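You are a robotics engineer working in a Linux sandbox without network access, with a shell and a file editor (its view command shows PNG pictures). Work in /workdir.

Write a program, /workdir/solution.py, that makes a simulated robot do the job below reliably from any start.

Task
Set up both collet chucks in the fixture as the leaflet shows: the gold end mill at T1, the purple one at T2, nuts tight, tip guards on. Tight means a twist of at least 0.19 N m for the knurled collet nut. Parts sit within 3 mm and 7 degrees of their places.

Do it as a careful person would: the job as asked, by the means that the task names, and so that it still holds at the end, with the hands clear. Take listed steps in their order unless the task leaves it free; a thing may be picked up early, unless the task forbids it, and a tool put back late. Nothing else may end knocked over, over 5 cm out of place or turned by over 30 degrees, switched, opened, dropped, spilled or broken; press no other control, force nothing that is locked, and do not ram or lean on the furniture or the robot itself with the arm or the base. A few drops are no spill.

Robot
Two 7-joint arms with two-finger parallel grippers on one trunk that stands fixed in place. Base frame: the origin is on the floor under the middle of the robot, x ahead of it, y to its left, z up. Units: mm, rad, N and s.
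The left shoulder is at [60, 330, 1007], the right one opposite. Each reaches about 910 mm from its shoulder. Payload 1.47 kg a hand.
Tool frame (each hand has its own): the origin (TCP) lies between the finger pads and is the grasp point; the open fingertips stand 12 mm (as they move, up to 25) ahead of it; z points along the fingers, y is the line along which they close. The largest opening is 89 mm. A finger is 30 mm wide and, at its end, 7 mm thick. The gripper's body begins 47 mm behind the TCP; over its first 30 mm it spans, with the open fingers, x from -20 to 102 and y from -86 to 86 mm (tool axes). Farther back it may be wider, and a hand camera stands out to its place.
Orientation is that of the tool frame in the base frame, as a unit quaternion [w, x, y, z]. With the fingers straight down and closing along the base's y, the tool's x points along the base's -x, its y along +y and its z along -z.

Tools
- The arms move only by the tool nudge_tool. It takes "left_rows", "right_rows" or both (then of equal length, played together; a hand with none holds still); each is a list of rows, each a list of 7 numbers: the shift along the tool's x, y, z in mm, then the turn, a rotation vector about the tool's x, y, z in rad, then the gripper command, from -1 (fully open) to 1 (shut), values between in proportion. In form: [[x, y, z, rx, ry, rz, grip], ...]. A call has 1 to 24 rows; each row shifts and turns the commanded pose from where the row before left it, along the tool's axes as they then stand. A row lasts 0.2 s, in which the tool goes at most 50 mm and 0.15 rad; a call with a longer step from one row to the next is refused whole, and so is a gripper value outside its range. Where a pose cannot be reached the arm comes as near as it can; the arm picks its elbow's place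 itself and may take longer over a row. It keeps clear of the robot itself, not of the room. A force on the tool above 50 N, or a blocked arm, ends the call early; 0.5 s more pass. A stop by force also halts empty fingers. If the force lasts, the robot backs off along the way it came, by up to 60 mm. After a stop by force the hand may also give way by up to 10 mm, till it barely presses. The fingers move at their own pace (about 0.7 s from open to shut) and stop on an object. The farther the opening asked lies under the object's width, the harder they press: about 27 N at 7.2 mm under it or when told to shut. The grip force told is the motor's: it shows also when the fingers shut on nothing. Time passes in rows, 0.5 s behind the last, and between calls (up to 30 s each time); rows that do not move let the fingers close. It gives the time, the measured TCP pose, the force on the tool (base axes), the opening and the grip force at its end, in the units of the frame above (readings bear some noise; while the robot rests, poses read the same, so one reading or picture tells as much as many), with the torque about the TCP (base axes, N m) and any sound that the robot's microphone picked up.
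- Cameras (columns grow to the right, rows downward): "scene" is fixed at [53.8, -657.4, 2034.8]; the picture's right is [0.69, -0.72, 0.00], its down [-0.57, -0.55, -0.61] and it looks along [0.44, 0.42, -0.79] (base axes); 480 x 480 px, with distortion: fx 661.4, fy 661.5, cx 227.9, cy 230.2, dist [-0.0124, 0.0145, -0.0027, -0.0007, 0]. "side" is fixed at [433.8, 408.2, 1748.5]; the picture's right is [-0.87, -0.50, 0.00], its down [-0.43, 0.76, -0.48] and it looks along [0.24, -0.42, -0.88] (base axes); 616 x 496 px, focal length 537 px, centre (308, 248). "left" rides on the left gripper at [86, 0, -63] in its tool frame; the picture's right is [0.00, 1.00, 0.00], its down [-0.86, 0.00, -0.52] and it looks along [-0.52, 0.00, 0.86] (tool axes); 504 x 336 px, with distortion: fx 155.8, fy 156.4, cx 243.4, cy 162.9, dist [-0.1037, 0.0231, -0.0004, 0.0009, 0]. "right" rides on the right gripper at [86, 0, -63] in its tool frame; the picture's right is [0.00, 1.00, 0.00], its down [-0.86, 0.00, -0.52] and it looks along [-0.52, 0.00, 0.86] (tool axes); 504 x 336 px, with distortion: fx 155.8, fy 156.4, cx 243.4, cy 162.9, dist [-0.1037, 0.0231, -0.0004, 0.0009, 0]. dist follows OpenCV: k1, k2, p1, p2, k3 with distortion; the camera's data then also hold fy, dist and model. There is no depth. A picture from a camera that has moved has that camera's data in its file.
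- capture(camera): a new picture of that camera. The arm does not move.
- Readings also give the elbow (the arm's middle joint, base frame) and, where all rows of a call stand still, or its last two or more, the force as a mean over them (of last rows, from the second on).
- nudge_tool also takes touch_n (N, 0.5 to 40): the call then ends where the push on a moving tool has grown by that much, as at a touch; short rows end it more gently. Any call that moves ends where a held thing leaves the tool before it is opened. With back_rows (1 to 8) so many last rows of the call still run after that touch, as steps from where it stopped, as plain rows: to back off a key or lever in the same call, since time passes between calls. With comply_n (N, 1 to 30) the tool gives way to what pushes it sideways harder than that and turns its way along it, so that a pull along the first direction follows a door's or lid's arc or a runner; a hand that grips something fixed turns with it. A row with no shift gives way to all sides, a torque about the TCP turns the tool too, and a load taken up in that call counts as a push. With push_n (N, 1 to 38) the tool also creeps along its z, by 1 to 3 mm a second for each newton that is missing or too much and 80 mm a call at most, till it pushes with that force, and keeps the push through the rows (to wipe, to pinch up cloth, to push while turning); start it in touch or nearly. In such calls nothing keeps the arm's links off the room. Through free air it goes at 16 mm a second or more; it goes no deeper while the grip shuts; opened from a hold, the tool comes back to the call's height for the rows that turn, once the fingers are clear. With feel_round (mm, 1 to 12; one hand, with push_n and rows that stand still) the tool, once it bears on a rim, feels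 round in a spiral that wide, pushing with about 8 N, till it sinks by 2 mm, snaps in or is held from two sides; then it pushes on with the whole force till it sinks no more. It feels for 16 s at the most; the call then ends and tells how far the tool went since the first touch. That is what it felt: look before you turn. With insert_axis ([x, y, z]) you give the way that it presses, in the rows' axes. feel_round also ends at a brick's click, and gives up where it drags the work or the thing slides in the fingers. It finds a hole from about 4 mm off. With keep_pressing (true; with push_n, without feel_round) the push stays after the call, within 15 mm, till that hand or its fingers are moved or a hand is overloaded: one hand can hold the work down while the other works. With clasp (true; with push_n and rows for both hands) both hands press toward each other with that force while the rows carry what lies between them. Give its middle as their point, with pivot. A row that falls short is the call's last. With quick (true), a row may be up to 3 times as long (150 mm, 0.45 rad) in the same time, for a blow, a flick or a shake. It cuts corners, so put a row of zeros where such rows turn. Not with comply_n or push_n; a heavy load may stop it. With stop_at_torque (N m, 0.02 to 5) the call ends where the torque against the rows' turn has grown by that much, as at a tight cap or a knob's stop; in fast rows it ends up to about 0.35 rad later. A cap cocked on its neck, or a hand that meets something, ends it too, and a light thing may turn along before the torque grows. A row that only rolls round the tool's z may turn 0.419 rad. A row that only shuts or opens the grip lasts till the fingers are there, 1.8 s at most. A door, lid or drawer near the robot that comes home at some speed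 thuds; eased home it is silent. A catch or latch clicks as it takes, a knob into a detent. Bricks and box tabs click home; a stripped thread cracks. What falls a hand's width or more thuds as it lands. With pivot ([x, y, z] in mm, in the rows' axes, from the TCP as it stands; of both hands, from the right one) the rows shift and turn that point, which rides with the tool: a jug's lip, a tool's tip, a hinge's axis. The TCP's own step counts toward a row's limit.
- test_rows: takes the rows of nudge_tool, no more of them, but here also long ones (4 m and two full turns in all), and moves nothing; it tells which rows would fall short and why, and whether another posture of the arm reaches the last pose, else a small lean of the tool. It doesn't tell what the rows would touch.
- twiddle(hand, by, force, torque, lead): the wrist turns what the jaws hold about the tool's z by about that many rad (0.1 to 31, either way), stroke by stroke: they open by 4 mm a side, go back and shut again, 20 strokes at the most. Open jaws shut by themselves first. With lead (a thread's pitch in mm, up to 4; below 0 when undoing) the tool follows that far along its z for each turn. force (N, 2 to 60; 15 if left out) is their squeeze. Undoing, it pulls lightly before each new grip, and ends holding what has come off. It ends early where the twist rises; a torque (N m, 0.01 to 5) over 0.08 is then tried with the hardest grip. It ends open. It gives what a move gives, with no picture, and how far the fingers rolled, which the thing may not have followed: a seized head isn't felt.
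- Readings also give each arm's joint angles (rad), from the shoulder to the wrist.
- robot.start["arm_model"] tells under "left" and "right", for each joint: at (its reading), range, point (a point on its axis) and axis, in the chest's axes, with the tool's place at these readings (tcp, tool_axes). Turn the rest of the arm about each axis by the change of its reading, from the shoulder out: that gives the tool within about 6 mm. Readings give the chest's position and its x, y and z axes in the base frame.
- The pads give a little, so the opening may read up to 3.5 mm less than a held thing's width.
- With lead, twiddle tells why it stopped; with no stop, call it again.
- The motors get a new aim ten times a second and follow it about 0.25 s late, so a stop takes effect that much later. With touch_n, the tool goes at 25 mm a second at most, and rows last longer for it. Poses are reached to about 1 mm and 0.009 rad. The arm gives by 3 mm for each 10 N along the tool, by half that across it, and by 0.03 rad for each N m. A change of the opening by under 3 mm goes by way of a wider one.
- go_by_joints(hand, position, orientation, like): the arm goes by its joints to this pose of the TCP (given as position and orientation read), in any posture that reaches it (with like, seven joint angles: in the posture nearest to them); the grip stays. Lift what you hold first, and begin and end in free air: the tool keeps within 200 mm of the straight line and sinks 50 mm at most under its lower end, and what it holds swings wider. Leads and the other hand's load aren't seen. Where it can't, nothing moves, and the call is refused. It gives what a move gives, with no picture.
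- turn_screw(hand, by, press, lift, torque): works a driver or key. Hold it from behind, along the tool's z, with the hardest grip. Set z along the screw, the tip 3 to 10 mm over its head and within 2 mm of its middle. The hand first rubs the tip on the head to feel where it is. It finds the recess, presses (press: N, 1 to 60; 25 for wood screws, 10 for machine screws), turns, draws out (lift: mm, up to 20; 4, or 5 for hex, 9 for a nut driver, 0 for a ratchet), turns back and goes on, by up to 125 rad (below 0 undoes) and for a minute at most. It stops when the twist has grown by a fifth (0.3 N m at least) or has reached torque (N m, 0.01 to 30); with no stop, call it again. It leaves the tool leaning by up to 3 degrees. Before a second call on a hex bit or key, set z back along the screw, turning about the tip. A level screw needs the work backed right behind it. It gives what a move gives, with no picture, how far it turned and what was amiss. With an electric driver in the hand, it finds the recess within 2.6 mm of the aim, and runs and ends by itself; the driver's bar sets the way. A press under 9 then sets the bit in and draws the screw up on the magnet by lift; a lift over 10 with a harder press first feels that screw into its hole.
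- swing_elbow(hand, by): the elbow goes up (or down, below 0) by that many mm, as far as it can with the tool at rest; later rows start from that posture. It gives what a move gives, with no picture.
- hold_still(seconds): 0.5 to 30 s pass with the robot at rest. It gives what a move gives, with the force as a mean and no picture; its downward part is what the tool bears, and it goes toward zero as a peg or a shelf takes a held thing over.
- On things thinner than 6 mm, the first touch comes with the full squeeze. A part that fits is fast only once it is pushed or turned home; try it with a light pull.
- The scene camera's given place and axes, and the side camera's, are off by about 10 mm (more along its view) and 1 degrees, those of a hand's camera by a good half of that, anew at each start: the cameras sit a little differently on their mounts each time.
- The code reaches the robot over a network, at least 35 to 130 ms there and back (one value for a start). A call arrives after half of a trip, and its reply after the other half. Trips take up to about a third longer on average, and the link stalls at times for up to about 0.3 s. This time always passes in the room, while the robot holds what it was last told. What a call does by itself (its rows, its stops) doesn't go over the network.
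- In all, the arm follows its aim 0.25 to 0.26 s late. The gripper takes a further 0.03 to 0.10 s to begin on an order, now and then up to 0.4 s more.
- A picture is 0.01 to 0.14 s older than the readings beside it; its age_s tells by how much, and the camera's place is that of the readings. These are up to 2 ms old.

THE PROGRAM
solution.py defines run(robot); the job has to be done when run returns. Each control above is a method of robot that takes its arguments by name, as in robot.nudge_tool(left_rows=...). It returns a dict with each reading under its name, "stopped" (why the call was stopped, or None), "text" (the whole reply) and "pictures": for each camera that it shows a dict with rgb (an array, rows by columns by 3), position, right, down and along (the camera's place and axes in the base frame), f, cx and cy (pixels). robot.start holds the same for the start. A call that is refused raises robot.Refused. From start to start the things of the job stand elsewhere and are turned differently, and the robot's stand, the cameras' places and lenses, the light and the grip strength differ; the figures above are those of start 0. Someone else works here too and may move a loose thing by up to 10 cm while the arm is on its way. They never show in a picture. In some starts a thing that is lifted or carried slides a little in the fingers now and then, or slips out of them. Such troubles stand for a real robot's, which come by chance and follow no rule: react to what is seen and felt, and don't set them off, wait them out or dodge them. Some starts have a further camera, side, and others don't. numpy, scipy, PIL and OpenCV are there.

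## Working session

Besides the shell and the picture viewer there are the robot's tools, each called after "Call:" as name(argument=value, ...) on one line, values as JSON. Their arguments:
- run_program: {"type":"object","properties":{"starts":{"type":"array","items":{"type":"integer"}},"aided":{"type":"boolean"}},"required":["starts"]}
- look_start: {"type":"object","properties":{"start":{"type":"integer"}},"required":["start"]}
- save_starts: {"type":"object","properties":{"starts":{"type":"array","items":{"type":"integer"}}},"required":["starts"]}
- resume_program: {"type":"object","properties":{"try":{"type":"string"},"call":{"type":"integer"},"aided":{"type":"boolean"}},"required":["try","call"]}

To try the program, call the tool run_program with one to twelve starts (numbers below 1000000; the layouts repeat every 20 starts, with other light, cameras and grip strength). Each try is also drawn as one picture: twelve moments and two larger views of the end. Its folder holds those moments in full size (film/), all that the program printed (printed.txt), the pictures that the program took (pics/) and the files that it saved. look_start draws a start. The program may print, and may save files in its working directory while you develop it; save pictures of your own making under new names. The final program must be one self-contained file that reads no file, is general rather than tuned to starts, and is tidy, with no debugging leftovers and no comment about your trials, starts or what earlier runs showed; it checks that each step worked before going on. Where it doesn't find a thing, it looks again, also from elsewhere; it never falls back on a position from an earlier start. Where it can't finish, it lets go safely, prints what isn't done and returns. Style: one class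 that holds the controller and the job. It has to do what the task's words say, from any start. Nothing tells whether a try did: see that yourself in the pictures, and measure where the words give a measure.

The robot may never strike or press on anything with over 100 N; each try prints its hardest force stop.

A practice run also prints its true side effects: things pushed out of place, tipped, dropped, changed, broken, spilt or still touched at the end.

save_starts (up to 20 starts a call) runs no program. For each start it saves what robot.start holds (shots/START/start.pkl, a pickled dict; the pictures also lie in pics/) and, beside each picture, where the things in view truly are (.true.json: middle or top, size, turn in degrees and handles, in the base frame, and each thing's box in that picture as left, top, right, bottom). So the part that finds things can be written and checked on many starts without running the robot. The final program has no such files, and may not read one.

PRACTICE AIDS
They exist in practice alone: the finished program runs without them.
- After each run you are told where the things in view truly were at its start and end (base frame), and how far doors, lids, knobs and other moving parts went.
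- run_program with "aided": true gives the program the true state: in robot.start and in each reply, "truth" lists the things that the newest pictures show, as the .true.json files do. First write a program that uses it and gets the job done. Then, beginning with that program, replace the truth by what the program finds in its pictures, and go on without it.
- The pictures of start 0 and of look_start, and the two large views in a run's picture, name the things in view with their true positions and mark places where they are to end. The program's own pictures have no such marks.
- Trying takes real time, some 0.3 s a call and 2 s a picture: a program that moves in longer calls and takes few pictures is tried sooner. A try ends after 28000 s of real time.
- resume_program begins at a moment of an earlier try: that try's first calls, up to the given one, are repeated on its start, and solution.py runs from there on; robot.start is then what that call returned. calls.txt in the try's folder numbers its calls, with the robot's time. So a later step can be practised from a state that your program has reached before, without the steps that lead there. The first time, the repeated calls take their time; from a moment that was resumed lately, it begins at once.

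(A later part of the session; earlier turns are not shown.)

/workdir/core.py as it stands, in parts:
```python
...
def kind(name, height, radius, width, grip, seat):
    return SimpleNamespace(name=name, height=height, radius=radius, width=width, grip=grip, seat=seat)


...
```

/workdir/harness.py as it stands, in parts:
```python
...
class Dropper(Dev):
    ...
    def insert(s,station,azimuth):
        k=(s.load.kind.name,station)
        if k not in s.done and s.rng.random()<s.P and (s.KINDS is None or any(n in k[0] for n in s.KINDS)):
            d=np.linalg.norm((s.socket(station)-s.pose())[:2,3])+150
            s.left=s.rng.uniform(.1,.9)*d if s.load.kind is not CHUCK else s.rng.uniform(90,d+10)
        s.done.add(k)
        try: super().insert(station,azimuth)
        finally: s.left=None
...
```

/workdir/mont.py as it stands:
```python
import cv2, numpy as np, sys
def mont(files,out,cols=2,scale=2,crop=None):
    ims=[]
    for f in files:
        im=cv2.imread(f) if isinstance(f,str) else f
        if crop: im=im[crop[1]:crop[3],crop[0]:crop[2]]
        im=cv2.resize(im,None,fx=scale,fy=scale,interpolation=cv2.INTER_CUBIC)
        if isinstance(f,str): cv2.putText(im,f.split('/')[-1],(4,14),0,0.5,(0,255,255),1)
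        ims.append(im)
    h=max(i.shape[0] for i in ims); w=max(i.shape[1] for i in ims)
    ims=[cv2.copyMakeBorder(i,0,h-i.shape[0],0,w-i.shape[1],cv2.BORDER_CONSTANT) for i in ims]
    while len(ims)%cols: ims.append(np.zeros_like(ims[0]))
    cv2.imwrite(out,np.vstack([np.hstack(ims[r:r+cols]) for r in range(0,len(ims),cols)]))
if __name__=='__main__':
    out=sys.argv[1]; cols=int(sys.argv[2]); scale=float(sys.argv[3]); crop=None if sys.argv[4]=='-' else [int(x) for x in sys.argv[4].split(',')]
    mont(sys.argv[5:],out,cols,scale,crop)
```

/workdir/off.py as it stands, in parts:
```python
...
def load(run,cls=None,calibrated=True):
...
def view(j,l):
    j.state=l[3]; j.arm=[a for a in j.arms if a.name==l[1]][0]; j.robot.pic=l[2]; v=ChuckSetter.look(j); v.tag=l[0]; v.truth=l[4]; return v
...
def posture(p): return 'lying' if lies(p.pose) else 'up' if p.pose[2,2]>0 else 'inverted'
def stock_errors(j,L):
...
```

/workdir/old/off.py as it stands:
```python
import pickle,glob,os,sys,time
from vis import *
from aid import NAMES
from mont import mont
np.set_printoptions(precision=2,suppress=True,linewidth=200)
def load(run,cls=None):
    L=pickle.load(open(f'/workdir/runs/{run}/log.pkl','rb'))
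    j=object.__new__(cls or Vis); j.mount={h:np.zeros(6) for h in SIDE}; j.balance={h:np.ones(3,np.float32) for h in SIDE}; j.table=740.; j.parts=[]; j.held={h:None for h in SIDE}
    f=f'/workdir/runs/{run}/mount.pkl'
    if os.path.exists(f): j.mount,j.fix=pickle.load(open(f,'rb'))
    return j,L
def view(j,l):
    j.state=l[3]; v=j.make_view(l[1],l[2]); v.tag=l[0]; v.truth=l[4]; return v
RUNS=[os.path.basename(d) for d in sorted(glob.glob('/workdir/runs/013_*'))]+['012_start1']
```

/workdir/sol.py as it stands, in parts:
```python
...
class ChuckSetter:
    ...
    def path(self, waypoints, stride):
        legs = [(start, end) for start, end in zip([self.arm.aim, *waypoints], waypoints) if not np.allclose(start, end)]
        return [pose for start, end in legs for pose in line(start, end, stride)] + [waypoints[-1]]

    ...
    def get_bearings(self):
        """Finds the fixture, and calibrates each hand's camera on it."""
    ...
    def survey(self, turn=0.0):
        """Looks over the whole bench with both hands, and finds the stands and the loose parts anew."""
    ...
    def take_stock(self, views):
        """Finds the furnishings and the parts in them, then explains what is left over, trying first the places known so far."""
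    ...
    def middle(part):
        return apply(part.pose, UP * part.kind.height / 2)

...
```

Call:
run_program(starts=[41,42,43,44,45,46,47,48,49,50,51,52])

```text
start 41: the program ran to its end; ended at 940 s after 561 calls; force stops 0; side effects: none; picture: runs/038_start41/film.png
truly, at the start (base frame, mm): collet chuck middle [738.0, 273.0, 807.0], turned -50.0 degrees; yellow ringed collet middle [657.0, -187.0, 758.0], turned 111.0 degrees; gold coated end mill middle [778.0, -322.0, 779.0], turned 70.0 degrees; yellow tip guard middle [605.0, -226.0, 752.0], turned 76.0 degrees; collet chuck middle [705.0, 189.0, 807.0], turned -8.0 degrees; blue ringed collet middle [606.0, -288.0, 758.0], turned 103.0 degrees; purple coated end mill middle [759.0, -374.0, 782.0], turned 110.0 degrees; blue tip guard middle [595.0, -338.0, 752.0], turned 75.0 degrees; knurled collet nut middle [569.0, 105.0, 751.0], turned 114.0 degrees; knurled collet nut middle [529.0, 232.0, 751.0], turned 97.0 degrees; chuck stand middle [722.0, 231.0, 777.0], turned -112.0 degrees
truly, at the end (base frame, mm): collet chuck middle [723.0, -114.0, 817.0], turned -92.0 degrees; yellow ringed collet middle [723.0, 5.0, 868.0], turned 112.0 degrees; gold coated end mill middle [723.0, 5.0, 883.0], turned 103.0 degrees; yellow tip guard middle [723.0, 5.0, 906.0], turned 92.0 degrees; collet chuck middle [723.0, 5.0, 817.0], turned -92.0 degrees; blue ringed collet middle [723.0, -114.0, 868.0], turned 73.0 degrees; purple coated end mill middle [723.0, -115.0, 886.0], turned 134.0 degrees; blue tip guard middle [724.0, -115.0, 913.0], turned 91.0 degrees; knurled collet nut middle [723.0, -114.0, 876.0], turned 89.0 degrees; knurled collet nut middle [723.0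, 5.0, 876.0], turned 82.0 degrees; chuck stand middle [722.0, 231.0, 777.0], turned -112.0 degrees; end mill stand middle [768.0, -347.0, 755.0], turned -110.0 degrees
the chuck did not drop onto its keys
the nut is no longer where it was
stopped in row 9 (right hand): the held thing left the tool; the commanded pose is now the measured one
the nut is not on its station

start 42: the program ran to its end; ended at 840 s after 472 calls; force stops 0; side effects: none; picture: runs/038_start42/film.png
truly, at the start (base frame, mm): collet chuck middle [676.0, 313.0, 807.0], turned -41.0 degrees; yellow ringed collet middle [623.0, -201.0, 758.0], turned 98.0 degrees; gold coated end mill middle [710.0, -264.0, 779.0], turned 91.0 degrees; yellow tip guard middle [572.0, -297.0, 752.0], turned 100.0 degrees; collet chuck middle [656.0, 226.0, 807.0], turned 1.0 degrees; blue ringed collet middle [636.0, -255.0, 758.0], turned 114.0 degrees; purple coated end mill middle [711.0, -320.0, 782.0], turned 131.0 degrees; blue tip guard middle [546.0, -389.0, 752.0], turned 63.0 degrees; knurled collet nut middle [626.0, 42.0, 751.0], turned 111.0 degrees; knurled collet nut middle [564.0, 253.0, 751.0], turned 91.0 degrees; chuck stand middle [666.0, 269.0, 777.0], turned -103.0 degrees
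truly, at the end (base frame, mm): collet chuck middle [723.0, -115.0, 817.0], turned -92.0 degrees; yellow ringed collet middle [723.0, 5.0, 868.0], turned 38.0 degrees; gold coated end mill middle [723.0, 5.0, 883.0], turned 107.0 degrees; yellow tip guard middle [724.0, 5.0, 906.0], turned 119.0 degrees; collet chuck middle [723.0, 5.0, 817.0], turned -92.0 degrees; blue ringed collet middle [724.0, -114.0, 868.0], turned 118.0 degrees; purple coated end mill middle [724.0, -115.0, 886.0], turned 147.0 degrees; blue tip guard middle [724.0, -114.0, 913.0], turned 89.0 degrees; knurled collet nut middle [723.0, -115.0, 876.0], turned 107.0 degrees; knurled collet nut middle [723.0, 5.0, 876.0], turned 79.0 degrees; chuck stand middle [666.0, 269.0, 777.0], turned -103.0 degrees; end mill stand middle [710.0, -291.0, 755.0], turned -89.0 degrees

start 43: the program ran to its end; ended at 647 s after 426 calls; force stops 0; side effects: none; picture: runs/038_start43/film.png
truly, at the start (base frame, mm): collet chuck middle [730.0, 251.0, 807.0], turned -51.0 degrees; yellow ringed collet middle [576.0, -183.0, 758.0], turned 74.0 degrees; gold coated end mill middle [719.0, -214.0, 779.0], turned 101.0 degrees; yellow tip guard middle [538.0, -289.0, 752.0], turned 67.0 degrees; collet chuck middle [695.0, 169.0, 807.0], turned -9.0 degrees; blue ringed collet middle [560.0, -229.0, 758.0], turned 82.0 degrees; purple coated end mill middle [730.0, -269.0, 782.0], turned 141.0 degrees; blue tip guard middle [650.0, -251.0, 752.0], turned 67.0 degrees; knurled collet nut middle [583.0, 134.0, 751.0], turned 118.0 degrees; knurled collet nut middle [535.0, 288.0, 751.0], turned 71.0 degrees; chuck stand middle [712.0, 210.0, 777.0], turned -113.0 degrees
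truly, at the end (base frame, mm): collet chuck middle [723.0, -115.0, 817.0], turned -88.0 degrees; yellow ringed collet middle [576.0, -183.0, 758.0], turned 74.0 degrees; gold coated end mill middle [719.0, -214.0, 779.0], turned 101.0 degrees; yellow tip guard middle [538.0, -289.0, 752.0], turned 67.0 degrees; collet chuck middle [723.0, 6.0, 817.0], turned -88.0 degrees; blue ringed collet middle [560.0, -229.0, 758.0], turned 82.0 degrees; purple coated end mill middle [730.0, -269.0, 782.0], turned 141.0 degrees; blue tip guard middle [650.0, -251.0, 752.0], turned 67.0 degrees; knurled collet nut middle [583.0, 134.0, 751.0], turned 118.0 degrees; knurled collet nut middle [535.0, 288.0, 751.0], turned 71.0 degrees; chuck stand middle [712.0, 210.0, 777.0], turned -113.0 degrees; end mill stand middle [724.0, -242.0, 755.0], turned -79.0 degrees
the yellow collet is no longer where it was
the yellow collet is no longer where it was
the yellow collet is no longer where it was
the yellow collet is no longer where it was
the yellow collet is no longer where it was
the yellow collet is no longer where it was
the yellow collet is no longer where it was
the yellow collet is no longer where it was
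the yellow collet is no longer where it was
the yellow collet is no longer where it was
no blue collet was found
no blue collet was found
no blue collet was found
no blue collet was found
no blue collet was found
no blue collet was found
no blue collet was found
no blue collet was found
no blue collet was found
no blue collet was found
Not done: T1 yellow collet, T2 blue collet, T1 gold end mill, T2 purple end mill, T2 nut, T2 nut tight, T1 nut, T1 nut tight, T1 yellow tip guard, T2 blue tip guard

start 44: the program ran to its end; ended at 836 s after 481 calls; force stops 0; side effects: none; picture: runs/038_start44/film.png
truly, at the start (base frame, mm): collet chuck middle [650.0, 251.0, 807.0], turned -19.0 degrees; yellow ringed collet middle [653.0, -303.0, 758.0], turned 107.0 degrees; gold coated end mill middle [740.0, -349.0, 779.0], turned 112.0 degrees; yellow tip guard middle [587.0, -200.0, 752.0], turned 72.0 degrees; collet chuck middle [664.0, 162.0, 807.0], turned 23.0 degrees; blue ringed collet middle [655.0, -365.0, 758.0], turned 101.0 degrees; purple coated end mill middle [761.0, -401.0, 782.0], turned 152.0 degrees; blue tip guard middle [673.0, -237.0, 752.0], turned 117.0 degrees; knurled collet nut middle [525.0, 108.0, 751.0], turned 85.0 degrees; knurled collet nut middle [547.0, 281.0, 751.0], turned 66.0 degrees; chuck stand middle [657.0, 206.0, 777.0], turned -81.0 degrees
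truly, at the end (base frame, mm): collet chuck middle [723.0, -115.0, 817.0], turned -92.0 degrees; yellow ringed collet middle [723.0, 5.0, 868.0], turned 71.0 degrees; gold coated end mill middle [723.0, 5.0, 883.0], turned 120.0 degrees; yellow tip guard middle [723.0, 6.0, 906.0], turned 87.0 degrees; collet chuck middle [723.0, 4.0, 817.0], turned -92.0 degrees; blue ringed collet middle [723.0, -114.0, 868.0], turned 117.0 degrees; purple coated end mill middle [723.0, -115.0, 886.0], turned 172.0 degrees; blue tip guard middle [723.0, -115.0, 913.0], turned 126.0 degrees; knurled collet nut middle [723.0, -115.0, 876.0], turned 63.0 degrees; knurled collet nut middle [723.0, 4.0, 876.0], turned 48.0 degrees; chuck stand middle [657.0, 206.0, 777.0], turned -81.0 degrees; end mill stand middle [750.0, -374.0, 755.0], turned -68.0 degrees

start 45: the program ran to its end; ended at 994 s after 592 calls; force stops 0; side effects: none; picture: runs/038_start45/film.png
truly, at the start (base frame, mm): collet chuck middle [685.0, 248.0, 807.0], turned -4.0 degrees; yellow ringed collet middle [633.0, -184.0, 758.0], turned 64.0 degrees; gold coated end mill middle [753.0, -279.0, 779.0], turned 69.0 degrees; yellow tip guard middle [579.0, -305.0, 752.0], turned 71.0 degrees; collet chuck middle [722.0, 165.0, 807.0], turned 38.0 degrees; blue ringed collet middle [722.0, -407.0, 758.0], turned 83.0 degrees; purple coated end mill middle [733.0, -331.0, 782.0], turned 109.0 degrees; blue tip guard middle [526.0, -326.0, 752.0], turned 73.0 degrees; knurled collet nut middle [542.0, 47.0, 751.0], turned 94.0 degrees; knurled collet nut middle [542.0, 285.0, 751.0], turned 121.0 degrees; chuck stand middle [704.0, 207.0, 777.0], turned -66.0 degrees
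truly, at the end (base frame, mm): collet chuck middle [723.0, -115.0, 817.0], turned -92.0 degrees; yellow ringed collet middle [724.0, 6.0, 868.0], turned 58.0 degrees; gold coated end mill middle [724.0, 6.0, 883.0], turned 86.0 degrees; yellow tip guard middle [724.0, 5.0, 906.0], turned 97.0 degrees; collet chuck middle [723.0, 6.0, 817.0], turned -92.0 degrees; blue ringed collet middle [722.0, -115.0, 868.0], turned 60.0 degrees; purple coated end mill middle [722.0, -115.0, 886.0], turned 123.0 degrees; blue tip guard middle [723.0, -115.0, 913.0], turned 90.0 degrees; knurled collet nut middle [723.0, -115.0, 876.0], turned 71.0 degrees; knurled collet nut middle [723.0, 6.0, 876.0], turned 100.0 degrees; chuck stand middle [703.0, 206.0, 777.0], turned -66.0 degrees; end mill stand middle [743.0, -305.0, 755.0], turned -111.0 degrees
stopped in row 7 (right hand): the held thing left the tool; the commanded pose is now the measured one
the yellow collet is not on its station
stopped in row 7 (right hand): the held thing left the tool; the commanded pose is now the measured one
the gold end mill is not on its station

start 46: the program ran to its end; ended at 820 s after 474 calls; force stops 0; side effects: none; picture: runs/038_start46/film.png
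truly, at the start (base frame, mm): collet chuck middle [680.0, 240.0, 807.0], turned -18.0 degrees; yellow ringed collet middle [592.0, -176.0, 758.0], turned 104.0 degrees; gold coated end mill middle [721.0, -279.0, 779.0], turned 126.0 degrees; yellow tip guard middle [620.0, -313.0, 752.0], turned 128.0 degrees; collet chuck middle [695.0, 151.0, 807.0], turned 24.0 degrees; blue ringed collet middle [701.0, -409.0, 758.0], turned 85.0 degrees; purple coated end mill middle [754.0, -324.0, 782.0], turned 166.0 degrees; blue tip guard middle [585.0, -410.0, 752.0], turned 81.0 degrees; knurled collet nut middle [551.0, 39.0, 751.0], turned 94.0 degrees; knurled collet nut middle [571.0, 308.0, 751.0], turned 99.0 degrees
truly, at the end (base frame, mm): collet chuck middle [723.0, -114.0, 817.0], turned -92.0 degrees; yellow ringed collet middle [723.0, 5.0, 868.0], turned 112.0 degrees; gold coated end mill middle [722.0, 5.0, 883.0], turned 156.0 degrees; yellow tip guard middle [723.0, 5.0, 906.0], turned 152.0 degrees; collet chuck middle [723.0, 5.0, 817.0], turned -92.0 degrees; blue ringed collet middle [723.0, -114.0, 868.0], turned 109.0 degrees; purple coated end mill middle [722.0, -114.0, 886.0], turned -180.0 degrees; blue tip guard middle [723.0, -114.0, 913.0], turned 108.0 degrees; knurled collet nut middle [723.0, -114.0, 876.0], turned 78.0 degrees; knurled collet nut middle [723.0, 5.0, 876.0], turned 78.0 degrees; chuck stand middle [687.0, 195.0, 777.0], turned -80.0 degrees; end mill stand middle [738.0, -301.0, 755.0], turned -54.0 degrees

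start 47: the program ran to its end; ended at 820 s after 480 calls; force stops 0; side effects: none; picture: runs/038_start47/film.png
truly, at the start (base frame, mm): collet chuck middle [687.0, 274.0, 807.0], turned -10.0 degrees; yellow ringed collet middle [607.0, -205.0, 758.0], turned 55.0 degrees; gold coated end mill middle [768.0, -345.0, 779.0], turned 67.0 degrees; yellow tip guard middle [606.0, -312.0, 752.0], turned 95.0 degrees; collet chuck middle [715.0, 188.0, 807.0], turned 32.0 degrees; blue ringed collet middle [657.0, -338.0, 758.0], turned 98.0 degrees; purple coated end mill middle [746.0, -396.0, 782.0], turned 107.0 degrees; blue tip guard middle [568.0, -376.0, 752.0], turned 112.0 degrees; knurled collet nut middle [540.0, 41.0, 751.0], turned 103.0 degrees; knurled collet nut middle [580.0, 278.0, 751.0], turned 108.0 degrees; chuck stand middle [701.0, 231.0, 777.0], turned -72.0 degrees
truly, at the end (base frame, mm): collet chuck middle [723.0, -116.0, 817.0], turned -92.0 degrees; yellow ringed collet middle [723.0, 5.0, 868.0], turned 67.0 degrees; gold coated end mill middle [724.0, 5.0, 883.0], turned 102.0 degrees; yellow tip guard middle [724.0, 5.0, 906.0], turned 120.0 degrees; collet chuck middle [723.0, 6.0, 817.0], turned -92.0 degrees; blue ringed collet middle [723.0, -115.0, 868.0], turned 118.0 degrees; purple coated end mill middle [723.0, -116.0, 886.0], turned 128.0 degrees; blue tip guard middle [724.0, -116.0, 913.0], turned 134.0 degrees; knurled collet nut middle [723.0, -116.0, 876.0], turned 88.0 degrees; knurled collet nut middle [723.0, 6.0, 876.0], turned 92.0 degrees; chuck stand middle [701.0, 231.0, 777.0], turned -72.0 degrees; end mill stand middle [756.0, -371.0, 755.0], turned -113.0 degrees

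start 48: the program ran to its end; ended at 848 s after 501 calls; force stops 0; side effects: none; picture: runs/038_start48/film.png
truly, at the start (base frame, mm): collet chuck middle [698.0, 234.0, 807.0], turned -11.0 degrees; yellow ringed collet middle [584.0, -164.0, 758.0], turned 88.0 degrees; gold coated end mill middle [770.0, -310.0, 779.0], turned 72.0 degrees; yellow tip guard middle [622.0, -254.0, 752.0], turned 108.0 degrees; collet chuck middle [724.0, 147.0, 807.0], turned 31.0 degrees; blue ringed collet middle [682.0, -386.0, 758.0], turned 116.0 degrees; purple coated end mill middle [753.0, -363.0, 782.0], turned 112.0 degrees; blue tip guard middle [520.0, -327.0, 752.0], turned 123.0 degrees; knurled collet nut middle [544.0, 166.0, 751.0], turned 124.0 degrees; knurled collet nut middle [545.0, 269.0, 751.0], turned 68.0 degrees
truly, at the end (base frame, mm): collet chuck middle [723.0, -115.0, 817.0], turned -92.0 degrees; yellow ringed collet middle [723.0, 6.0, 868.0], turned 105.0 degrees; gold coated end mill middle [723.0, 6.0, 883.0], turned 105.0 degrees; yellow tip guard middle [724.0, 6.0, 906.0], turned 133.0 degrees; collet chuck middle [723.0, 6.0, 817.0], turned -92.0 degrees; blue ringed collet middle [723.0, -115.0, 868.0], turned 138.0 degrees; purple coated end mill middle [723.0, -115.0, 886.0], turned 131.0 degrees; blue tip guard middle [723.0, -115.0, 913.0], turned 141.0 degrees; knurled collet nut middle [723.0, -115.0, 876.0], turned 97.0 degrees; knurled collet nut middle [723.0, 6.0, 876.0], turned 53.0 degrees; chuck stand middle [711.0, 191.0, 777.0], turned -73.0 degrees; end mill stand middle [761.0, -336.0, 755.0], turned -107.0 degrees
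the nut is no longer where it was

start 49: the program ran to its end; ended at 772 s after 478 calls; force stops 0; side effects: cc collet on the floor; picture: runs/038_start49/film.png
truly, at the start (base frame, mm): collet chuck middle [699.0, 231.0, 807.0], turned -47.0 degrees; yellow ringed collet middle [579.0, -213.0, 758.0], turned 109.0 degrees; gold coated end mill middle [749.0, -298.0, 779.0], turned 120.0 degrees; yellow tip guard middle [653.0, -288.0, 752.0], turned 72.0 degrees; collet chuck middle [671.0, 146.0, 807.0], turned -5.0 degrees; blue ringed collet middle [707.0, -412.0, 758.0], turned 94.0 degrees; purple coated end mill middle [777.0, -347.0, 782.0], turned 160.0 degrees; blue tip guard middle [621.0, -236.0, 752.0], turned 95.0 degrees; knurled collet nut middle [573.0, 176.0, 751.0], turned 91.0 degrees; knurled collet nut middle [536.0, 276.0, 751.0], turned 95.0 degrees
truly, at the end (base frame, mm): collet chuck middle [723.0, -115.0, 817.0], turned -92.0 degrees; yellow ringed collet middle [282.0, 356.0, 13.0], turned 56.0 degrees; gold coated end mill middle [749.0, -298.0, 779.0], turned 120.0 degrees; yellow tip guard middle [653.0, -288.0, 752.0], turned 72.0 degrees; collet chuck middle [722.0, 5.0, 817.0], turned -91.0 degrees; blue ringed collet middle [723.0, -114.0, 868.0], turned 125.0 degrees; purple coated end mill middle [723.0, -114.0, 886.0], turned -163.0 degrees; blue tip guard middle [724.0, -114.0, 913.0], turned 106.0 degrees; knurled collet nut middle [723.0, -115.0, 876.0], turned 74.0 degrees; knurled collet nut middle [536.0, 276.0, 751.0], turned 95.0 degrees; chuck stand middle [685.0, 189.0, 777.0], turned -109.0 degrees; end mill stand middle [763.0, -323.0, 755.0], turned -60.0 degrees
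the chuck slipped out of the fingers
the chuck is not on its station
stopped in row 9 (right hand): the held thing left the tool; the commanded pose is now the measured one
the yellow collet is not on its station
no yellow collet was found
no yellow collet was found
no yellow collet was found
no yellow collet was found
no yellow collet was found
no yellow collet was found
no yellow collet was found
no yellow collet was found
no yellow collet was found
Not done: T1 yellow collet, T1 gold end mill, T1 nut, T1 nut tight, T1 yellow tip guard

start 50: the program ran to its end; ended at 942 s after 553 calls; force stops 0; side effects: none; picture: runs/038_start50/film.png
truly, at the start (base frame, mm): collet chuck middle [674.0, 300.0, 807.0], turned 0.0 degrees; yellow ringed collet middle [640.0, -202.0, 758.0], turned 75.0 degrees; gold coated end mill middle [734.0, -326.0, 779.0], turned 112.0 degrees; yellow tip guard middle [538.0, -319.0, 752.0], turned 98.0 degrees; collet chuck middle [716.0, 220.0, 807.0], turned 42.0 degrees; blue ringed collet middle [639.0, -405.0, 758.0], turned 61.0 degrees; purple coated end mill middle [755.0, -378.0, 782.0], turned 152.0 degrees; blue tip guard middle [517.0, -251.0, 752.0], turned 100.0 degrees; knurled collet nut middle [577.0, 98.0, 751.0], turned 122.0 degrees; knurled collet nut middle [577.0, 203.0, 751.0], turned 67.0 degrees
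truly, at the end (base frame, mm): collet chuck middle [723.0, -115.0, 817.0], turned -92.0 degrees; yellow ringed collet middle [723.0, 6.0, 868.0], turned 103.0 degrees; gold coated end mill middle [723.0, 6.0, 883.0], turned 125.0 degrees; yellow tip guard middle [723.0, 6.0, 906.0], turned 124.0 degrees; collet chuck middle [723.0, 6.0, 817.0], turned -92.0 degrees; blue ringed collet middle [723.0, -115.0, 868.0], turned 117.0 degrees; purple coated end mill middle [723.0, -114.0, 886.0], turned 172.0 degrees; blue tip guard middle [723.0, -114.0, 913.0], turned 108.0 degrees; knurled collet nut middle [723.0, -115.0, 876.0], turned 99.0 degrees; knurled collet nut middle [723.0, 6.0, 876.0], turned 48.0 degrees; chuck stand middle [695.0, 260.0, 777.0], turned -62.0 degrees; end mill stand middle [744.0, -352.0, 755.0], turned -68.0 degrees
the yellow collet slipped out of the fingers
the yellow collet is not on its station
stopped in row 9 (right hand): the held thing left the tool; the commanded pose is now the measured one
the blue collet is not on its station

start 51: the program ran to its end; ended at 955 s after 580 calls; force stops 0; side effects: none; picture: runs/038_start51/film.png
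truly, at the start (base frame, mm): collet chuck middle [704.0, 236.0, 807.0], turned -16.0 degrees; yellow ringed collet middle [687.0, -223.0, 758.0], turned 93.0 degrees; gold coated end mill middle [701.0, -343.0, 779.0], turned 92.0 degrees; yellow tip guard middle [579.0, -338.0, 752.0], turned 124.0 degrees; collet chuck middle [722.0, 147.0, 807.0], turned 26.0 degrees; blue ringed collet middle [607.0, -245.0, 758.0], turned 123.0 degrees; purple coated end mill middle [702.0, -399.0, 782.0], turned 132.0 degrees; blue tip guard middle [534.0, -398.0, 752.0], turned 96.0 degrees; knurled collet nut middle [539.0, 74.0, 751.0], turned 70.0 degrees; knurled collet nut middle [591.0, 310.0, 751.0], turned 62.0 degrees
truly, at the end (base frame, mm): collet chuck middle [723.0, -115.0, 817.0], turned -92.0 degrees; yellow ringed collet middle [723.0, 5.0, 868.0], turned 104.0 degrees; gold coated end mill middle [724.0, 6.0, 883.0], turned 116.0 degrees; yellow tip guard middle [724.0, 6.0, 906.0], turned 152.0 degrees; collet chuck middle [723.0, 5.0, 817.0], turned 88.0 degrees; blue ringed collet middle [723.0, -115.0, 868.0], turned 129.0 degrees; purple coated end mill middle [723.0, -115.0, 886.0], turned 129.0 degrees; blue tip guard middle [723.0, -115.0, 913.0], turned 124.0 degrees; knurled collet nut middle [723.0, -115.0, 876.0], turned 51.0 degrees; knurled collet nut middle [723.0, 5.0, 876.0], turned 41.0 degrees; end mill stand middle [701.0, -371.0, 755.0], turned -89.0 degrees; chuck stand middle [713.0, 191.0, 777.0], turned -78.0 degrees
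stopped in row 9 (right hand): the held thing left the tool; the commanded pose is now the measured one
the purple end mill is not on its station

start 52: the program ran to its end; ended at 948 s after 597 calls; force stops 0; side effects: none; picture: runs/038_start52/film.png
truly, at the start (base frame, mm): collet chuck middle [683.0, 282.0, 807.0], turned -5.0 degrees; yellow ringed collet middle [545.0, -166.0, 758.0], turned 75.0 degrees; gold coated end mill middle [750.0, -254.0, 779.0], turned 122.0 degrees; yellow tip guard middle [590.0, -239.0, 752.0], turned 90.0 degrees; collet chuck middle [718.0, 199.0, 807.0], turned 37.0 degrees; blue ringed collet middle [645.0, -247.0, 758.0], turned 65.0 degrees; purple coated end mill middle [780.0, -301.0, 782.0], turned 162.0 degrees; blue tip guard middle [581.0, -374.0, 752.0], turned 98.0 degrees; knurled collet nut middle [581.0, 192.0, 751.0], turned 92.0 degrees; knurled collet nut middle [533.0, 124.0, 751.0], turned 105.0 degrees; chuck stand middle [700.0, 240.0, 777.0], turned -67.0 degrees
truly, at the end (base frame, mm): collet chuck middle [723.0, -114.0, 817.0], turned -92.0 degrees; yellow ringed collet middle [723.0, 5.0, 868.0], turned 82.0 degrees; gold coated end mill middle [723.0, 6.0, 883.0], turned -30.0 degrees; yellow tip guard middle [724.0, 6.0, 906.0], turned -174.0 degrees; collet chuck middle [723.0, 6.0, 817.0], turned -92.0 degrees; blue ringed collet middle [723.0, -114.0, 868.0], turned 70.0 degrees; purple coated end mill middle [723.0, -113.0, 886.0], turned 175.0 degrees; blue tip guard middle [723.0, -114.0, 913.0], turned 122.0 degrees; knurled collet nut middle [723.0, 6.0, 876.0], turned 98.0 degrees; knurled collet nut middle [723.0, -114.0, 876.0], turned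 79.0 degrees; chuck stand middle [700.0, 240.0, 777.0], turned -66.0 degrees; end mill stand middle [765.0, -278.0, 755.0], turned -58.0 degrees
stopped in row 13 (right hand): the held thing left the tool; the commanded pose is now the measured one
the gold end mill is not on its station
the nut is no longer where it was
stopped in row 9 (right hand): the held thing left the tool; the commanded pose is now the measured one
the yellow tip guard is not on its station
```

```bash
cd /workdir; ls runs/038_start43/pics | wc -l; ls runs/038_start43/pics | sed -n 60,100p | tr '\n' ' '; cat off.py; cat sheet.py; cat runs/038_start43/pics/$(ls runs/038_start43/pics | grep json | sed -n 35p)
```

```text
260
127_left.png 141_left.json 141_left.png 143_left.json 143_left.png 161_right.json 161_right.png 163_right.json 163_right.png 165_right.json 165_right.png 168_right.json 168_right.png 172_right.json 172_right.png 174_right.json 174_right.png 179_left.json 179_left.png 181_left.json 181_left.png 185_right.json 185_right.png 188_right.json 188_right.png 192_right.json 192_right.png 194_right.json 194_right.png 198_left.json 198_left.png 201_left.json 201_left.png 205_right.json 205_right.png 207_right.json 207_right.png 212_right.json 212_right.png 214_right.json 214_right.png import pickle,glob,os,sys,time,importlib
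from sol import *
import sol
from mont import mont
np.set_printoptions(precision=2,suppress=True,linewidth=200)
NAMES={'collet chuck':CHUCK,'knurled collet nut':NUT,'yellow ringed collet':COLLETS[0],'blue ringed collet':COLLETS[1],'gold coated end mill':MILLS[0],'purple coated end mill':MILLS[1],'yellow tip guard':GUARDS[0],'blue tip guard':GUARDS[1]}
class Fake:
    start={'chest position':[0,0,1007.],'arm_model':{'left':{'point':[[60,330,0]]},'right':{'point':[[60,-330,0]]}}}
    Refused=KeyError
    def capture(s,camera): return {'pictures':{camera:s.pic}}
def load(run,cls=None,calibrated=True):
    L=pickle.load(open(f'/workdir/runs/{run}/log.pkl','rb')); j=(cls or ChuckSetter)(Fake())
    f=f'/workdir/runs/{run}/mount.pkl'
    if calibrated and os.path.exists(f):
        m,fx=pickle.load(open(f,'rb'))
        for a in j.arms:
            a.mount=m[a.name]; x=fx[a.name]; a.fixture=x if np.ndim(x)==2 else frame(x[:3]-84*UP)@spin(x[3])
        j.furniture=[Record(kind=FIXTURE,pose=j.arms[0].fixture)]
    return j,L
def view(j,l):
    j.state=l[3]; j.arm=[a for a in j.arms if a.name==l[1]][0]; j.robot.pic=l[2]; v=ChuckSetter.look(j); v.tag=l[0]; v.truth=l[4]; return v
def truths(L,name):
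    return list({tuple(t['centre']):t for l in L for t in (l[4] or []) if t['name']==name}.values())
def posture(p): return 'lying' if lies(p.pose) else 'up' if p.pose[2,2]>0 else 'inverted'
def stock_errors(j,L):
    o=[]
    for t in j.furniture[1:]:
        n='collet chuck leaflet' if t.kind is LEAFLET else t.kind.name; u=truths(L,n)[-1]
        o.append('%s %.0f/%.0f'%(t.kind.name[:5],np.hypot(*(t.pose[:3,3]-u['centre'])[:2]),wrap(2*(heading(t.pose[:3,0])-u['yaw']))/2))
    for p in j.loose:
        n=[k for k,v in NAMES.items() if v is p.kind][0]; e=min([np.linalg.norm(j.middle(p)-u['centre']) for u in truths(L,n)] or [999])
        o.append('%s%s %.1f q%.2f'%(''.join(w[0] for w in p.kind.name.split()),'' if posture(p)=='up' else '!'+posture(p),e,p.quality))
    return ' '.join(o)+(' MISSING %s'%[k.name for k in j.missing()] if j.missing() else '')
RUNS=[os.path.basename(d) for d in sorted(glob.glob('/workdir/runs/013_*'))]+['012_start1']
import sys,pickle,cv2,numpy as np
from mont import mont
def sheet(run,sel=None,out='v/a.png',cols=3,scale=1.2,crop=None):
    L=pickle.load(open(f'runs/{run}/log.pkl','rb')); ims=[]
    for i,l in enumerate(L):
        if sel is not None and i not in sel: continue
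        im=l[2]['rgb'][...,::-1].copy()
        if crop: im=im[crop[1]:crop[3],crop[0]:crop[2]]
        im=cv2.resize(im,None,fx=scale,fy=scale,interpolation=cv2.INTER_CUBIC)
        cv2.putText(im,f'{i} {l[0]} {l[1]}',(4,14),0,0.5,(0,255,255),1); ims.append(im)
    mont(ims,out,cols,1)
if __name__=='__main__':
    L=pickle.load(open(f'runs/{sys.argv[1]}/log.pkl','rb'))
    sheet(sys.argv[1],eval(sys.argv[2]),cols=int(sys.argv[3]),scale=float(sys.argv[4]),crop=eval(sys.argv[5]) if len(sys.argv)>5 else None)
{"position": [583.5, -321.3, 872.9], "right": [0.0954, -0.9955, 0.0011], "down": [-0.9021, -0.086, 0.4228], "along": [-0.4208, -0.0413, -0.9062], "f": 155.8, "cx": 243.4, "cy": 162.9, "fy": 156.4, "dist": [-0.1037, 0.0231, -0.0004, 0.0009, 0], "model": "radial", "age_s": 0.017}
```

```bash
cd /workdir; python - <<'E'
import cv2,numpy as np
from mont import mont
ims=[]
for n in ('161_right','163_right','165_right','168_right','172_right','174_right'):
    im=cv2.imread(f'runs/038_start43/pics/{n}.png'); im=cv2.resize(im,None,fx=1.1,fy=1.1); cv2.putText(im,n,(4,14),0,.5,(0,255,255),1); ims.append(im)
mont(ims,'v/a.png',3,1)
E
sed -n 155,178p runs/038_start43/calls.txt | tr '\n' ';'
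```

```text
155 239.6 s nudge_tool;156 239.8 s capture;157 241.7 s nudge_tool;158 241.8 s capture;159 243.1 s nudge_tool;160 243.9 s nudge_tool;161 246.3 s nudge_tool;162 246.4 s capture;163 248.5 s nudge_tool;164 248.6 s capture;165 250.4 s nudge_tool;166 251.4 s go_by_joints;167 254.1 s nudge_tool;168 254.2 s capture;169 256.2 s nudge_tool;170 256.2 s capture;171 262.7 s nudge_tool;172 263.6 s go_by_joints;173 265.8 s nudge_tool;174 265.9 s capture;175 267.7 s nudge_tool;176 267.8 s capture;177 269.1 s nudge_tool;178 269.9 s nudge_tool;
```

View /workdir/v/a.png

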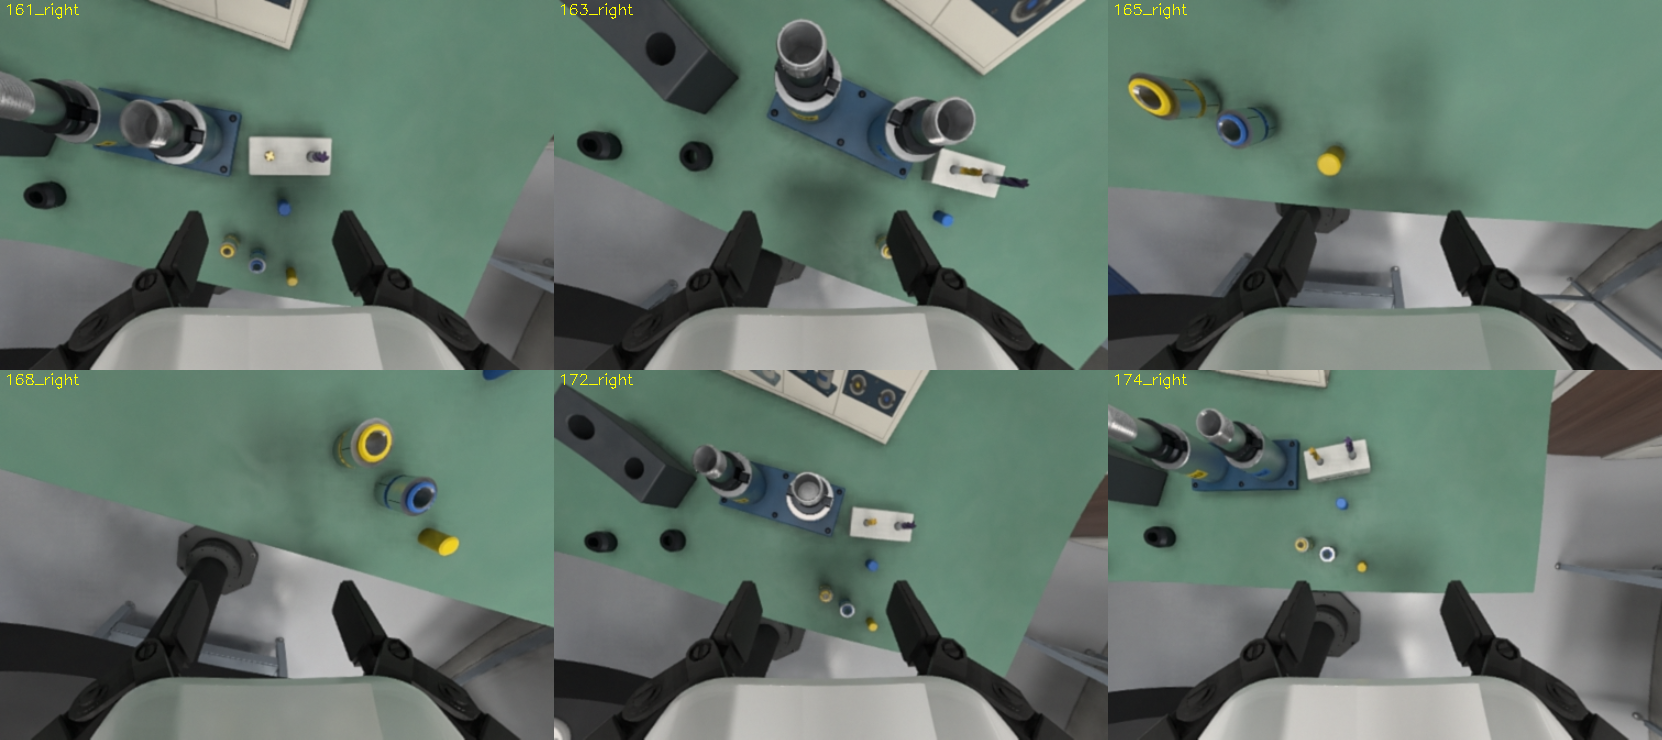

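```bash
cd /workdir; cat >> harness.py <<'E'

class Surveyor(Dev):
    """Practice only: calibrates and surveys from several turns."""
    def run(s):
        s.get_bearings()
        for turn in (0,25,-40): s.survey(turn)
E
cat > solution.py <<'E'
import sys; sys.path.insert(0,'/workdir')
import harness
def run(robot): harness.run(robot,harness.Surveyor)
E
```

```text
(no output)
```

Call:
run_program(starts=[43,63,83], aided=true)

```text
start 43: the program ran to its end; ended at 114 s after 72 calls; force stops 0; side effects: none; picture: runs/039_start43/film.png
truly, at the start (base frame, mm): collet chuck middle [730.0, 251.0, 807.0], turned -51.0 degrees; yellow ringed collet middle [576.0, -183.0, 758.0], turned 74.0 degrees; gold coated end mill middle [719.0, -214.0, 779.0], turned 101.0 degrees; yellow tip guard middle [538.0, -289.0, 752.0], turned 67.0 degrees; collet chuck middle [695.0, 169.0, 807.0], turned -9.0 degrees; blue ringed collet middle [560.0, -229.0, 758.0], turned 82.0 degrees; purple coated end mill middle [730.0, -269.0, 782.0], turned 141.0 degrees; blue tip guard middle [650.0, -251.0, 752.0], turned 67.0 degrees; knurled collet nut middle [583.0, 134.0, 751.0], turned 118.0 degrees; knurled collet nut middle [535.0, 288.0, 751.0], turned 71.0 degrees; chuck stand middle [712.0, 210.0, 777.0], turned -113.0 degrees
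truly, at the end (base frame, mm): collet chuck middle [730.0, 251.0, 807.0], turned -51.0 degrees; yellow ringed collet middle [576.0, -183.0, 758.0], turned 74.0 degrees; gold coated end mill middle [719.0, -214.0, 779.0], turned 101.0 degrees; yellow tip guard middle [538.0, -289.0, 752.0], turned 67.0 degrees; collet chuck middle [695.0, 169.0, 807.0], turned -9.0 degrees; blue ringed collet middle [560.0, -229.0, 758.0], turned 82.0 degrees; purple coated end mill middle [730.0, -269.0, 782.0], turned 141.0 degrees; blue tip guard middle [650.0, -251.0, 752.0], turned 67.0 degrees; knurled collet nut middle [583.0, 134.0, 751.0], turned 118.0 degrees; knurled collet nut middle [535.0, 288.0, 751.0], turned 71.0 degrees; end mill stand middle [724.0, -242.0, 755.0], turned -79.0 degrees; chuck stand middle [712.0, 210.0, 777.0], turned -113.0 degrees

start 63: the program ran to its end; ended at 122 s after 74 calls; force stops 0; side effects: none; picture: runs/039_start63/film.png
truly, at the start (base frame, mm): collet chuck middle [730.0, 251.0, 807.0], turned -51.0 degrees; yellow ringed collet middle [576.0, -183.0, 758.0], turned 74.0 degrees; gold coated end mill middle [719.0, -214.0, 779.0], turned 101.0 degrees; yellow tip guard middle [538.0, -289.0, 752.0], turned 67.0 degrees; collet chuck middle [695.0, 169.0, 807.0], turned -9.0 degrees; blue ringed collet middle [560.0, -229.0, 758.0], turned 82.0 degrees; purple coated end mill middle [730.0, -269.0, 782.0], turned 141.0 degrees; blue tip guard middle [650.0, -251.0, 752.0], turned 67.0 degrees; knurled collet nut middle [583.0, 134.0, 751.0], turned 118.0 degrees; knurled collet nut middle [535.0, 288.0, 751.0], turned 71.0 degrees; chuck stand middle [712.0, 210.0, 777.0], turned -113.0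 degrees
truly, at the end (base frame, mm): collet chuck middle [730.0, 251.0, 807.0], turned -51.0 degrees; yellow ringed collet middle [576.0, -183.0, 758.0], turned 74.0 degrees; gold coated end mill middle [719.0, -214.0, 779.0], turned 101.0 degrees; yellow tip guard middle [538.0, -289.0, 752.0], turned 67.0 degrees; collet chuck middle [695.0, 169.0, 807.0], turned -9.0 degrees; blue ringed collet middle [560.0, -229.0, 758.0], turned 82.0 degrees; purple coated end mill middle [730.0, -269.0, 782.0], turned 141.0 degrees; blue tip guard middle [650.0, -251.0, 752.0], turned 67.0 degrees; knurled collet nut middle [583.0, 134.0, 751.0], turned 118.0 degrees; knurled collet nut middle [535.0, 288.0, 751.0], turned 71.0 degrees; end mill stand middle [724.0, -242.0, 755.0], turned -79.0 degrees; chuck stand middle [712.0, 210.0, 777.0], turned -113.0 degrees

start 83: the program ran to its end; ended at 109 s after 72 calls; force stops 0; side effects: none; picture: runs/039_start83/film.png
truly, at the start (base frame, mm): collet chuck middle [730.0, 251.0, 807.0], turned -51.0 degrees; yellow ringed collet middle [576.0, -183.0, 758.0], turned 74.0 degrees; gold coated end mill middle [719.0, -214.0, 779.0], turned 101.0 degrees; yellow tip guard middle [538.0, -289.0, 752.0], turned 67.0 degrees; collet chuck middle [695.0, 169.0, 807.0], turned -9.0 degrees; blue ringed collet middle [560.0, -229.0, 758.0], turned 82.0 degrees; purple coated end mill middle [730.0, -269.0, 782.0], turned 141.0 degrees; blue tip guard middle [650.0, -251.0, 752.0], turned 67.0 degrees; knurled collet nut middle [583.0, 134.0, 751.0], turned 118.0 degrees; knurled collet nut middle [535.0, 288.0, 751.0], turned 71.0 degrees; end mill stand middle [724.0, -242.0, 755.0],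 turned -79.0 degrees
truly, at the end (base frame, mm): collet chuck middle [730.0, 251.0, 807.0], turned -51.0 degrees; yellow ringed collet middle [576.0, -183.0, 758.0], turned 74.0 degrees; gold coated end mill middle [719.0, -214.0, 779.0], turned 101.0 degrees; yellow tip guard middle [538.0, -289.0, 752.0], turned 67.0 degrees; collet chuck middle [695.0, 169.0, 807.0], turned -9.0 degrees; blue ringed collet middle [560.0, -229.0, 758.0], turned 82.0 degrees; purple coated end mill middle [730.0, -269.0, 782.0], turned 141.0 degrees; blue tip guard middle [650.0, -251.0, 752.0], turned 67.0 degrees; knurled collet nut middle [583.0, 134.0, 751.0], turned 118.0 degrees; knurled collet nut middle [535.0, 288.0, 751.0], turned 71.0 degrees; end mill stand middle [724.0, -242.0, 755.0], turned -79.0 degrees; chuck stand middle [712.0, 210.0, 777.0], turned -113.0 degrees
```

```bash
cd /workdir; cat runs/039_*/dev.txt | grep -v "touch\|rims" | cut -c1-230; cat > t24.py <<'E'
from off import *
j,L=load(sys.argv[1]); k=int(sys.argv[2]); V=[view(j,l) for l in L[k:k+4]]
print([l[0] for l in L[k:k+4]])
lo=j.leftovers; acc=j.accept
def l2(v):
    p=lo(v); print('left',np.round(p)); return p
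def a2(S,q):
    for x in sorted(S,key=lambda x:-x.score)[:14]:
        if x.support=='table': print('   ',x.kind.name,posture(x),j.middle(x).round(),'s%.0f a%.0f q%.2f'%(x.score,x.area,x.quality))
    r=acc(S,q); print('  ->',[(p.kind.name,j.middle(p).round()[:2]) for p in j.loose if p.support=='table']); return r
j.leftovers=l2; j.accept=a2
j.take_stock(V); print(stock_errors(j,L[k:k+4]))
E
OMP_NUM_THREADS=1 python t24.py 039_start43 10
```

```text
stock #16 leafl 2/-0 chuck 4/-1 end m 1/0 c 1.3 q0.65 c 0.8 q0.65 pem 1.9 q0.71 gem 1.4 q0.92 n 1.5 q0.65 n!inverted 2.9 q0.44 btg 0.3 q0.71 yc!inverted 49.2 q0.37 ytg 1.2 q0.75 MISSING ['blue collet']
stock #20 leafl 2/-0 chuck 4/-1 end m 1/-1 c 0.8 q0.62 c 1.3 q0.61 pem 2.1 q0.65 gem 1.3 q0.93 n 0.5 q0.60 n!inverted 1.9 q0.47 btg 0.8 q0.74 yc!inverted 49.2 q0.36 ytg 1.2 q0.69 MISSING ['blue collet']
stock #24 leafl 2/-0 chuck 3/2 end m 1/-1 c 1.3 q0.62 c 0.7 q0.61 pem 1.7 q0.66 gem 1.4 q0.89 n 1.7 q0.60 n!inverted 2.1 q0.38 btg 0.3 q0.68 ytg 1.2 q0.76 yc!inverted 49.5 q0.33 MISSING ['blue collet']
END t 114.3 calls 72 pics 24 cpu 18
stock #16 leafl 4/-0 chuck 3/2 end m 1/0 c 1.1 q0.65 c 1.2 q0.60 pem 0.4 q0.73 gem 1.0 q0.98 n 1.3 q0.65 n 0.6 q0.45 btg 1.2 q0.75 bc 2.1 q0.38 ytg 1.0 q0.76 yc 1.3 q0.33
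stock #20 leafl 2/0 chuck 4/0 end m 1/0 c 1.5 q0.62 c 1.3 q0.58 pem 0.4 q0.71 gem 1.0 q1.00 n 1.9 q0.65 n 0.7 q0.51 bc 1.7 q0.42 btg 0.7 q0.75 ytg 0.4 q0.72 yc 0.9 q0.33
stock #24 leafl 4/-0 chuck 3/1 end m 2/1 c 1.1 q0.58 c 1.8 q0.59 pem 0.2 q0.76 gem 1.5 q0.97 n 2.2 q0.60 n!inverted 1.4 q0.39 btg 1.1 q0.74 bc 1.1 q0.44 ytg 1.0 q0.74 yc 1.4 q0.34
END t 121.5 calls 74 pics 24 cpu 20
stock #16 leafl 2/-0 chuck 4/0 end m 2/0 c 0.9 q0.70 c 1.3 q0.66 pem 1.5 q0.61 gem 1.2 q0.89 n 1.2 q0.61 n!inverted 2.1 q0.47 btg 0.3 q0.74 bc 0.7 q0.38 ytg 1.1 q0.69 yc 1.2 q0.27
stock #20 leafl 3/-0 chuck 5/-1 end m 1/0 c 0.6 q0.68 c 1.1 q0.65 pem 1.9 q0.63 gem 1.5 q0.90 n 1.4 q0.59 n!inverted 2.5 q0.51 btg 0.6 q0.72 bc 0.3 q0.36 ytg 1.1 q0.66 yc 0.6 q0.25
stock #24 leafl 3/-0 chuck 3/2 end m 2/0 c 1.5 q0.65 c 0.7 q0.67 pem 1.9 q0.62 gem 1.6 q0.87 n!inverted 1.6 q0.38 n 1.5 q0.57 btg 1.3 q0.73 ytg 1.6 q0.71 bc 1.2 q0.38 yc 1.2 q0.28
END t 109.2 calls 72 pics 24 cpu 18
['<genexpr> attempt calibrate ', '<genexpr> attempt calibrate ', 'survey ', 'survey ']
  -> []
  -> []
  -> []
left [[ 561. -231.  745.]
 [ 588.  133.  745.]
 [ 538.  290.  745.]
 [ 652. -248.  745.]]
    nut up [537. 289. 751.] s914 a1373 q0.66
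    nut inverted [586. 134. 751.] s538 a1186 q0.45
    blue collet lying [537. 287. 752.] s449 a853 q0.52
    yellow collet lying [537. 288. 752.] s426 a836 q0.51
    blue collet lying [585. 135. 752.] s324 a647 q0.50
    yellow collet lying [585. 135. 752.] s313 a652 q0.48
    blue tip guard up [ 651. -251.  752.] s248 a421 q0.58
    blue collet up [ 561. -229.  758.] s210 a905 q0.23
    yellow collet inverted [ 562. -228.  758.] s120 a914 q0.13
    blue collet lying [ 649. -255.  752.] s90 a706 q0.13
    yellow tip guard lying [631. 179. 748.] s0 a0 q0.00
    blue tip guard up [620. 173. 752.] s0 a0 q0.00
    yellow tip guard up [606. 226. 752.] s0 a0 q0.00
    blue tip guard up [602. 222. 752.] s0 a0 q0.00
  -> [('nut', array([537., 289.])), ('nut', array([586., 134.])), ('blue tip guard', array([ 651., -251.])), ('blue collet', array([ 561., -229.]))]
left [[ 574. -188.  745.]
 [ 541. -287.  745.]
 [ 587. -156.  745.]]
    yellow tip guard lying [ 535. -296.  748.] s234 a310 q0.74
    yellow collet up [ 576. -183.  758.] s137 a765 q0.18
    yellow collet up [ 576. -184.  758.] s136 a763 q0.18
    yellow collet lying [ 535. -292.  752.] s51 a641 q0.08
    yellow tip guard lying [ 562. -214.  748.] s10 a183 q0.05
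    yellow tip guard lying [ 563. -208.  748.] s4 a209 q0.02
  -> [('nut', array([537., 289.])), ('nut', array([586., 134.])), ('blue tip guard', array([ 651., -251.])), ('blue collet', array([ 561., -229.])), ('yellow tip guard', array([ 535., -296.])), ('yellow collet', array([ 576., -183.]))]
leafl 2/-0 chuck 4/1 end m 2/-0 c 1.0 q0.66 c 1.8 q0.66 gem 0.9 q0.85 pem 2.6 q0.42 n 2.0 q0.66 n!inverted 2.6 q0.45 btg 0.9 q0.58 bc 0.9 q0.23 ytg!lying 9.1 q0.74 yc 0.7 q0.18
```

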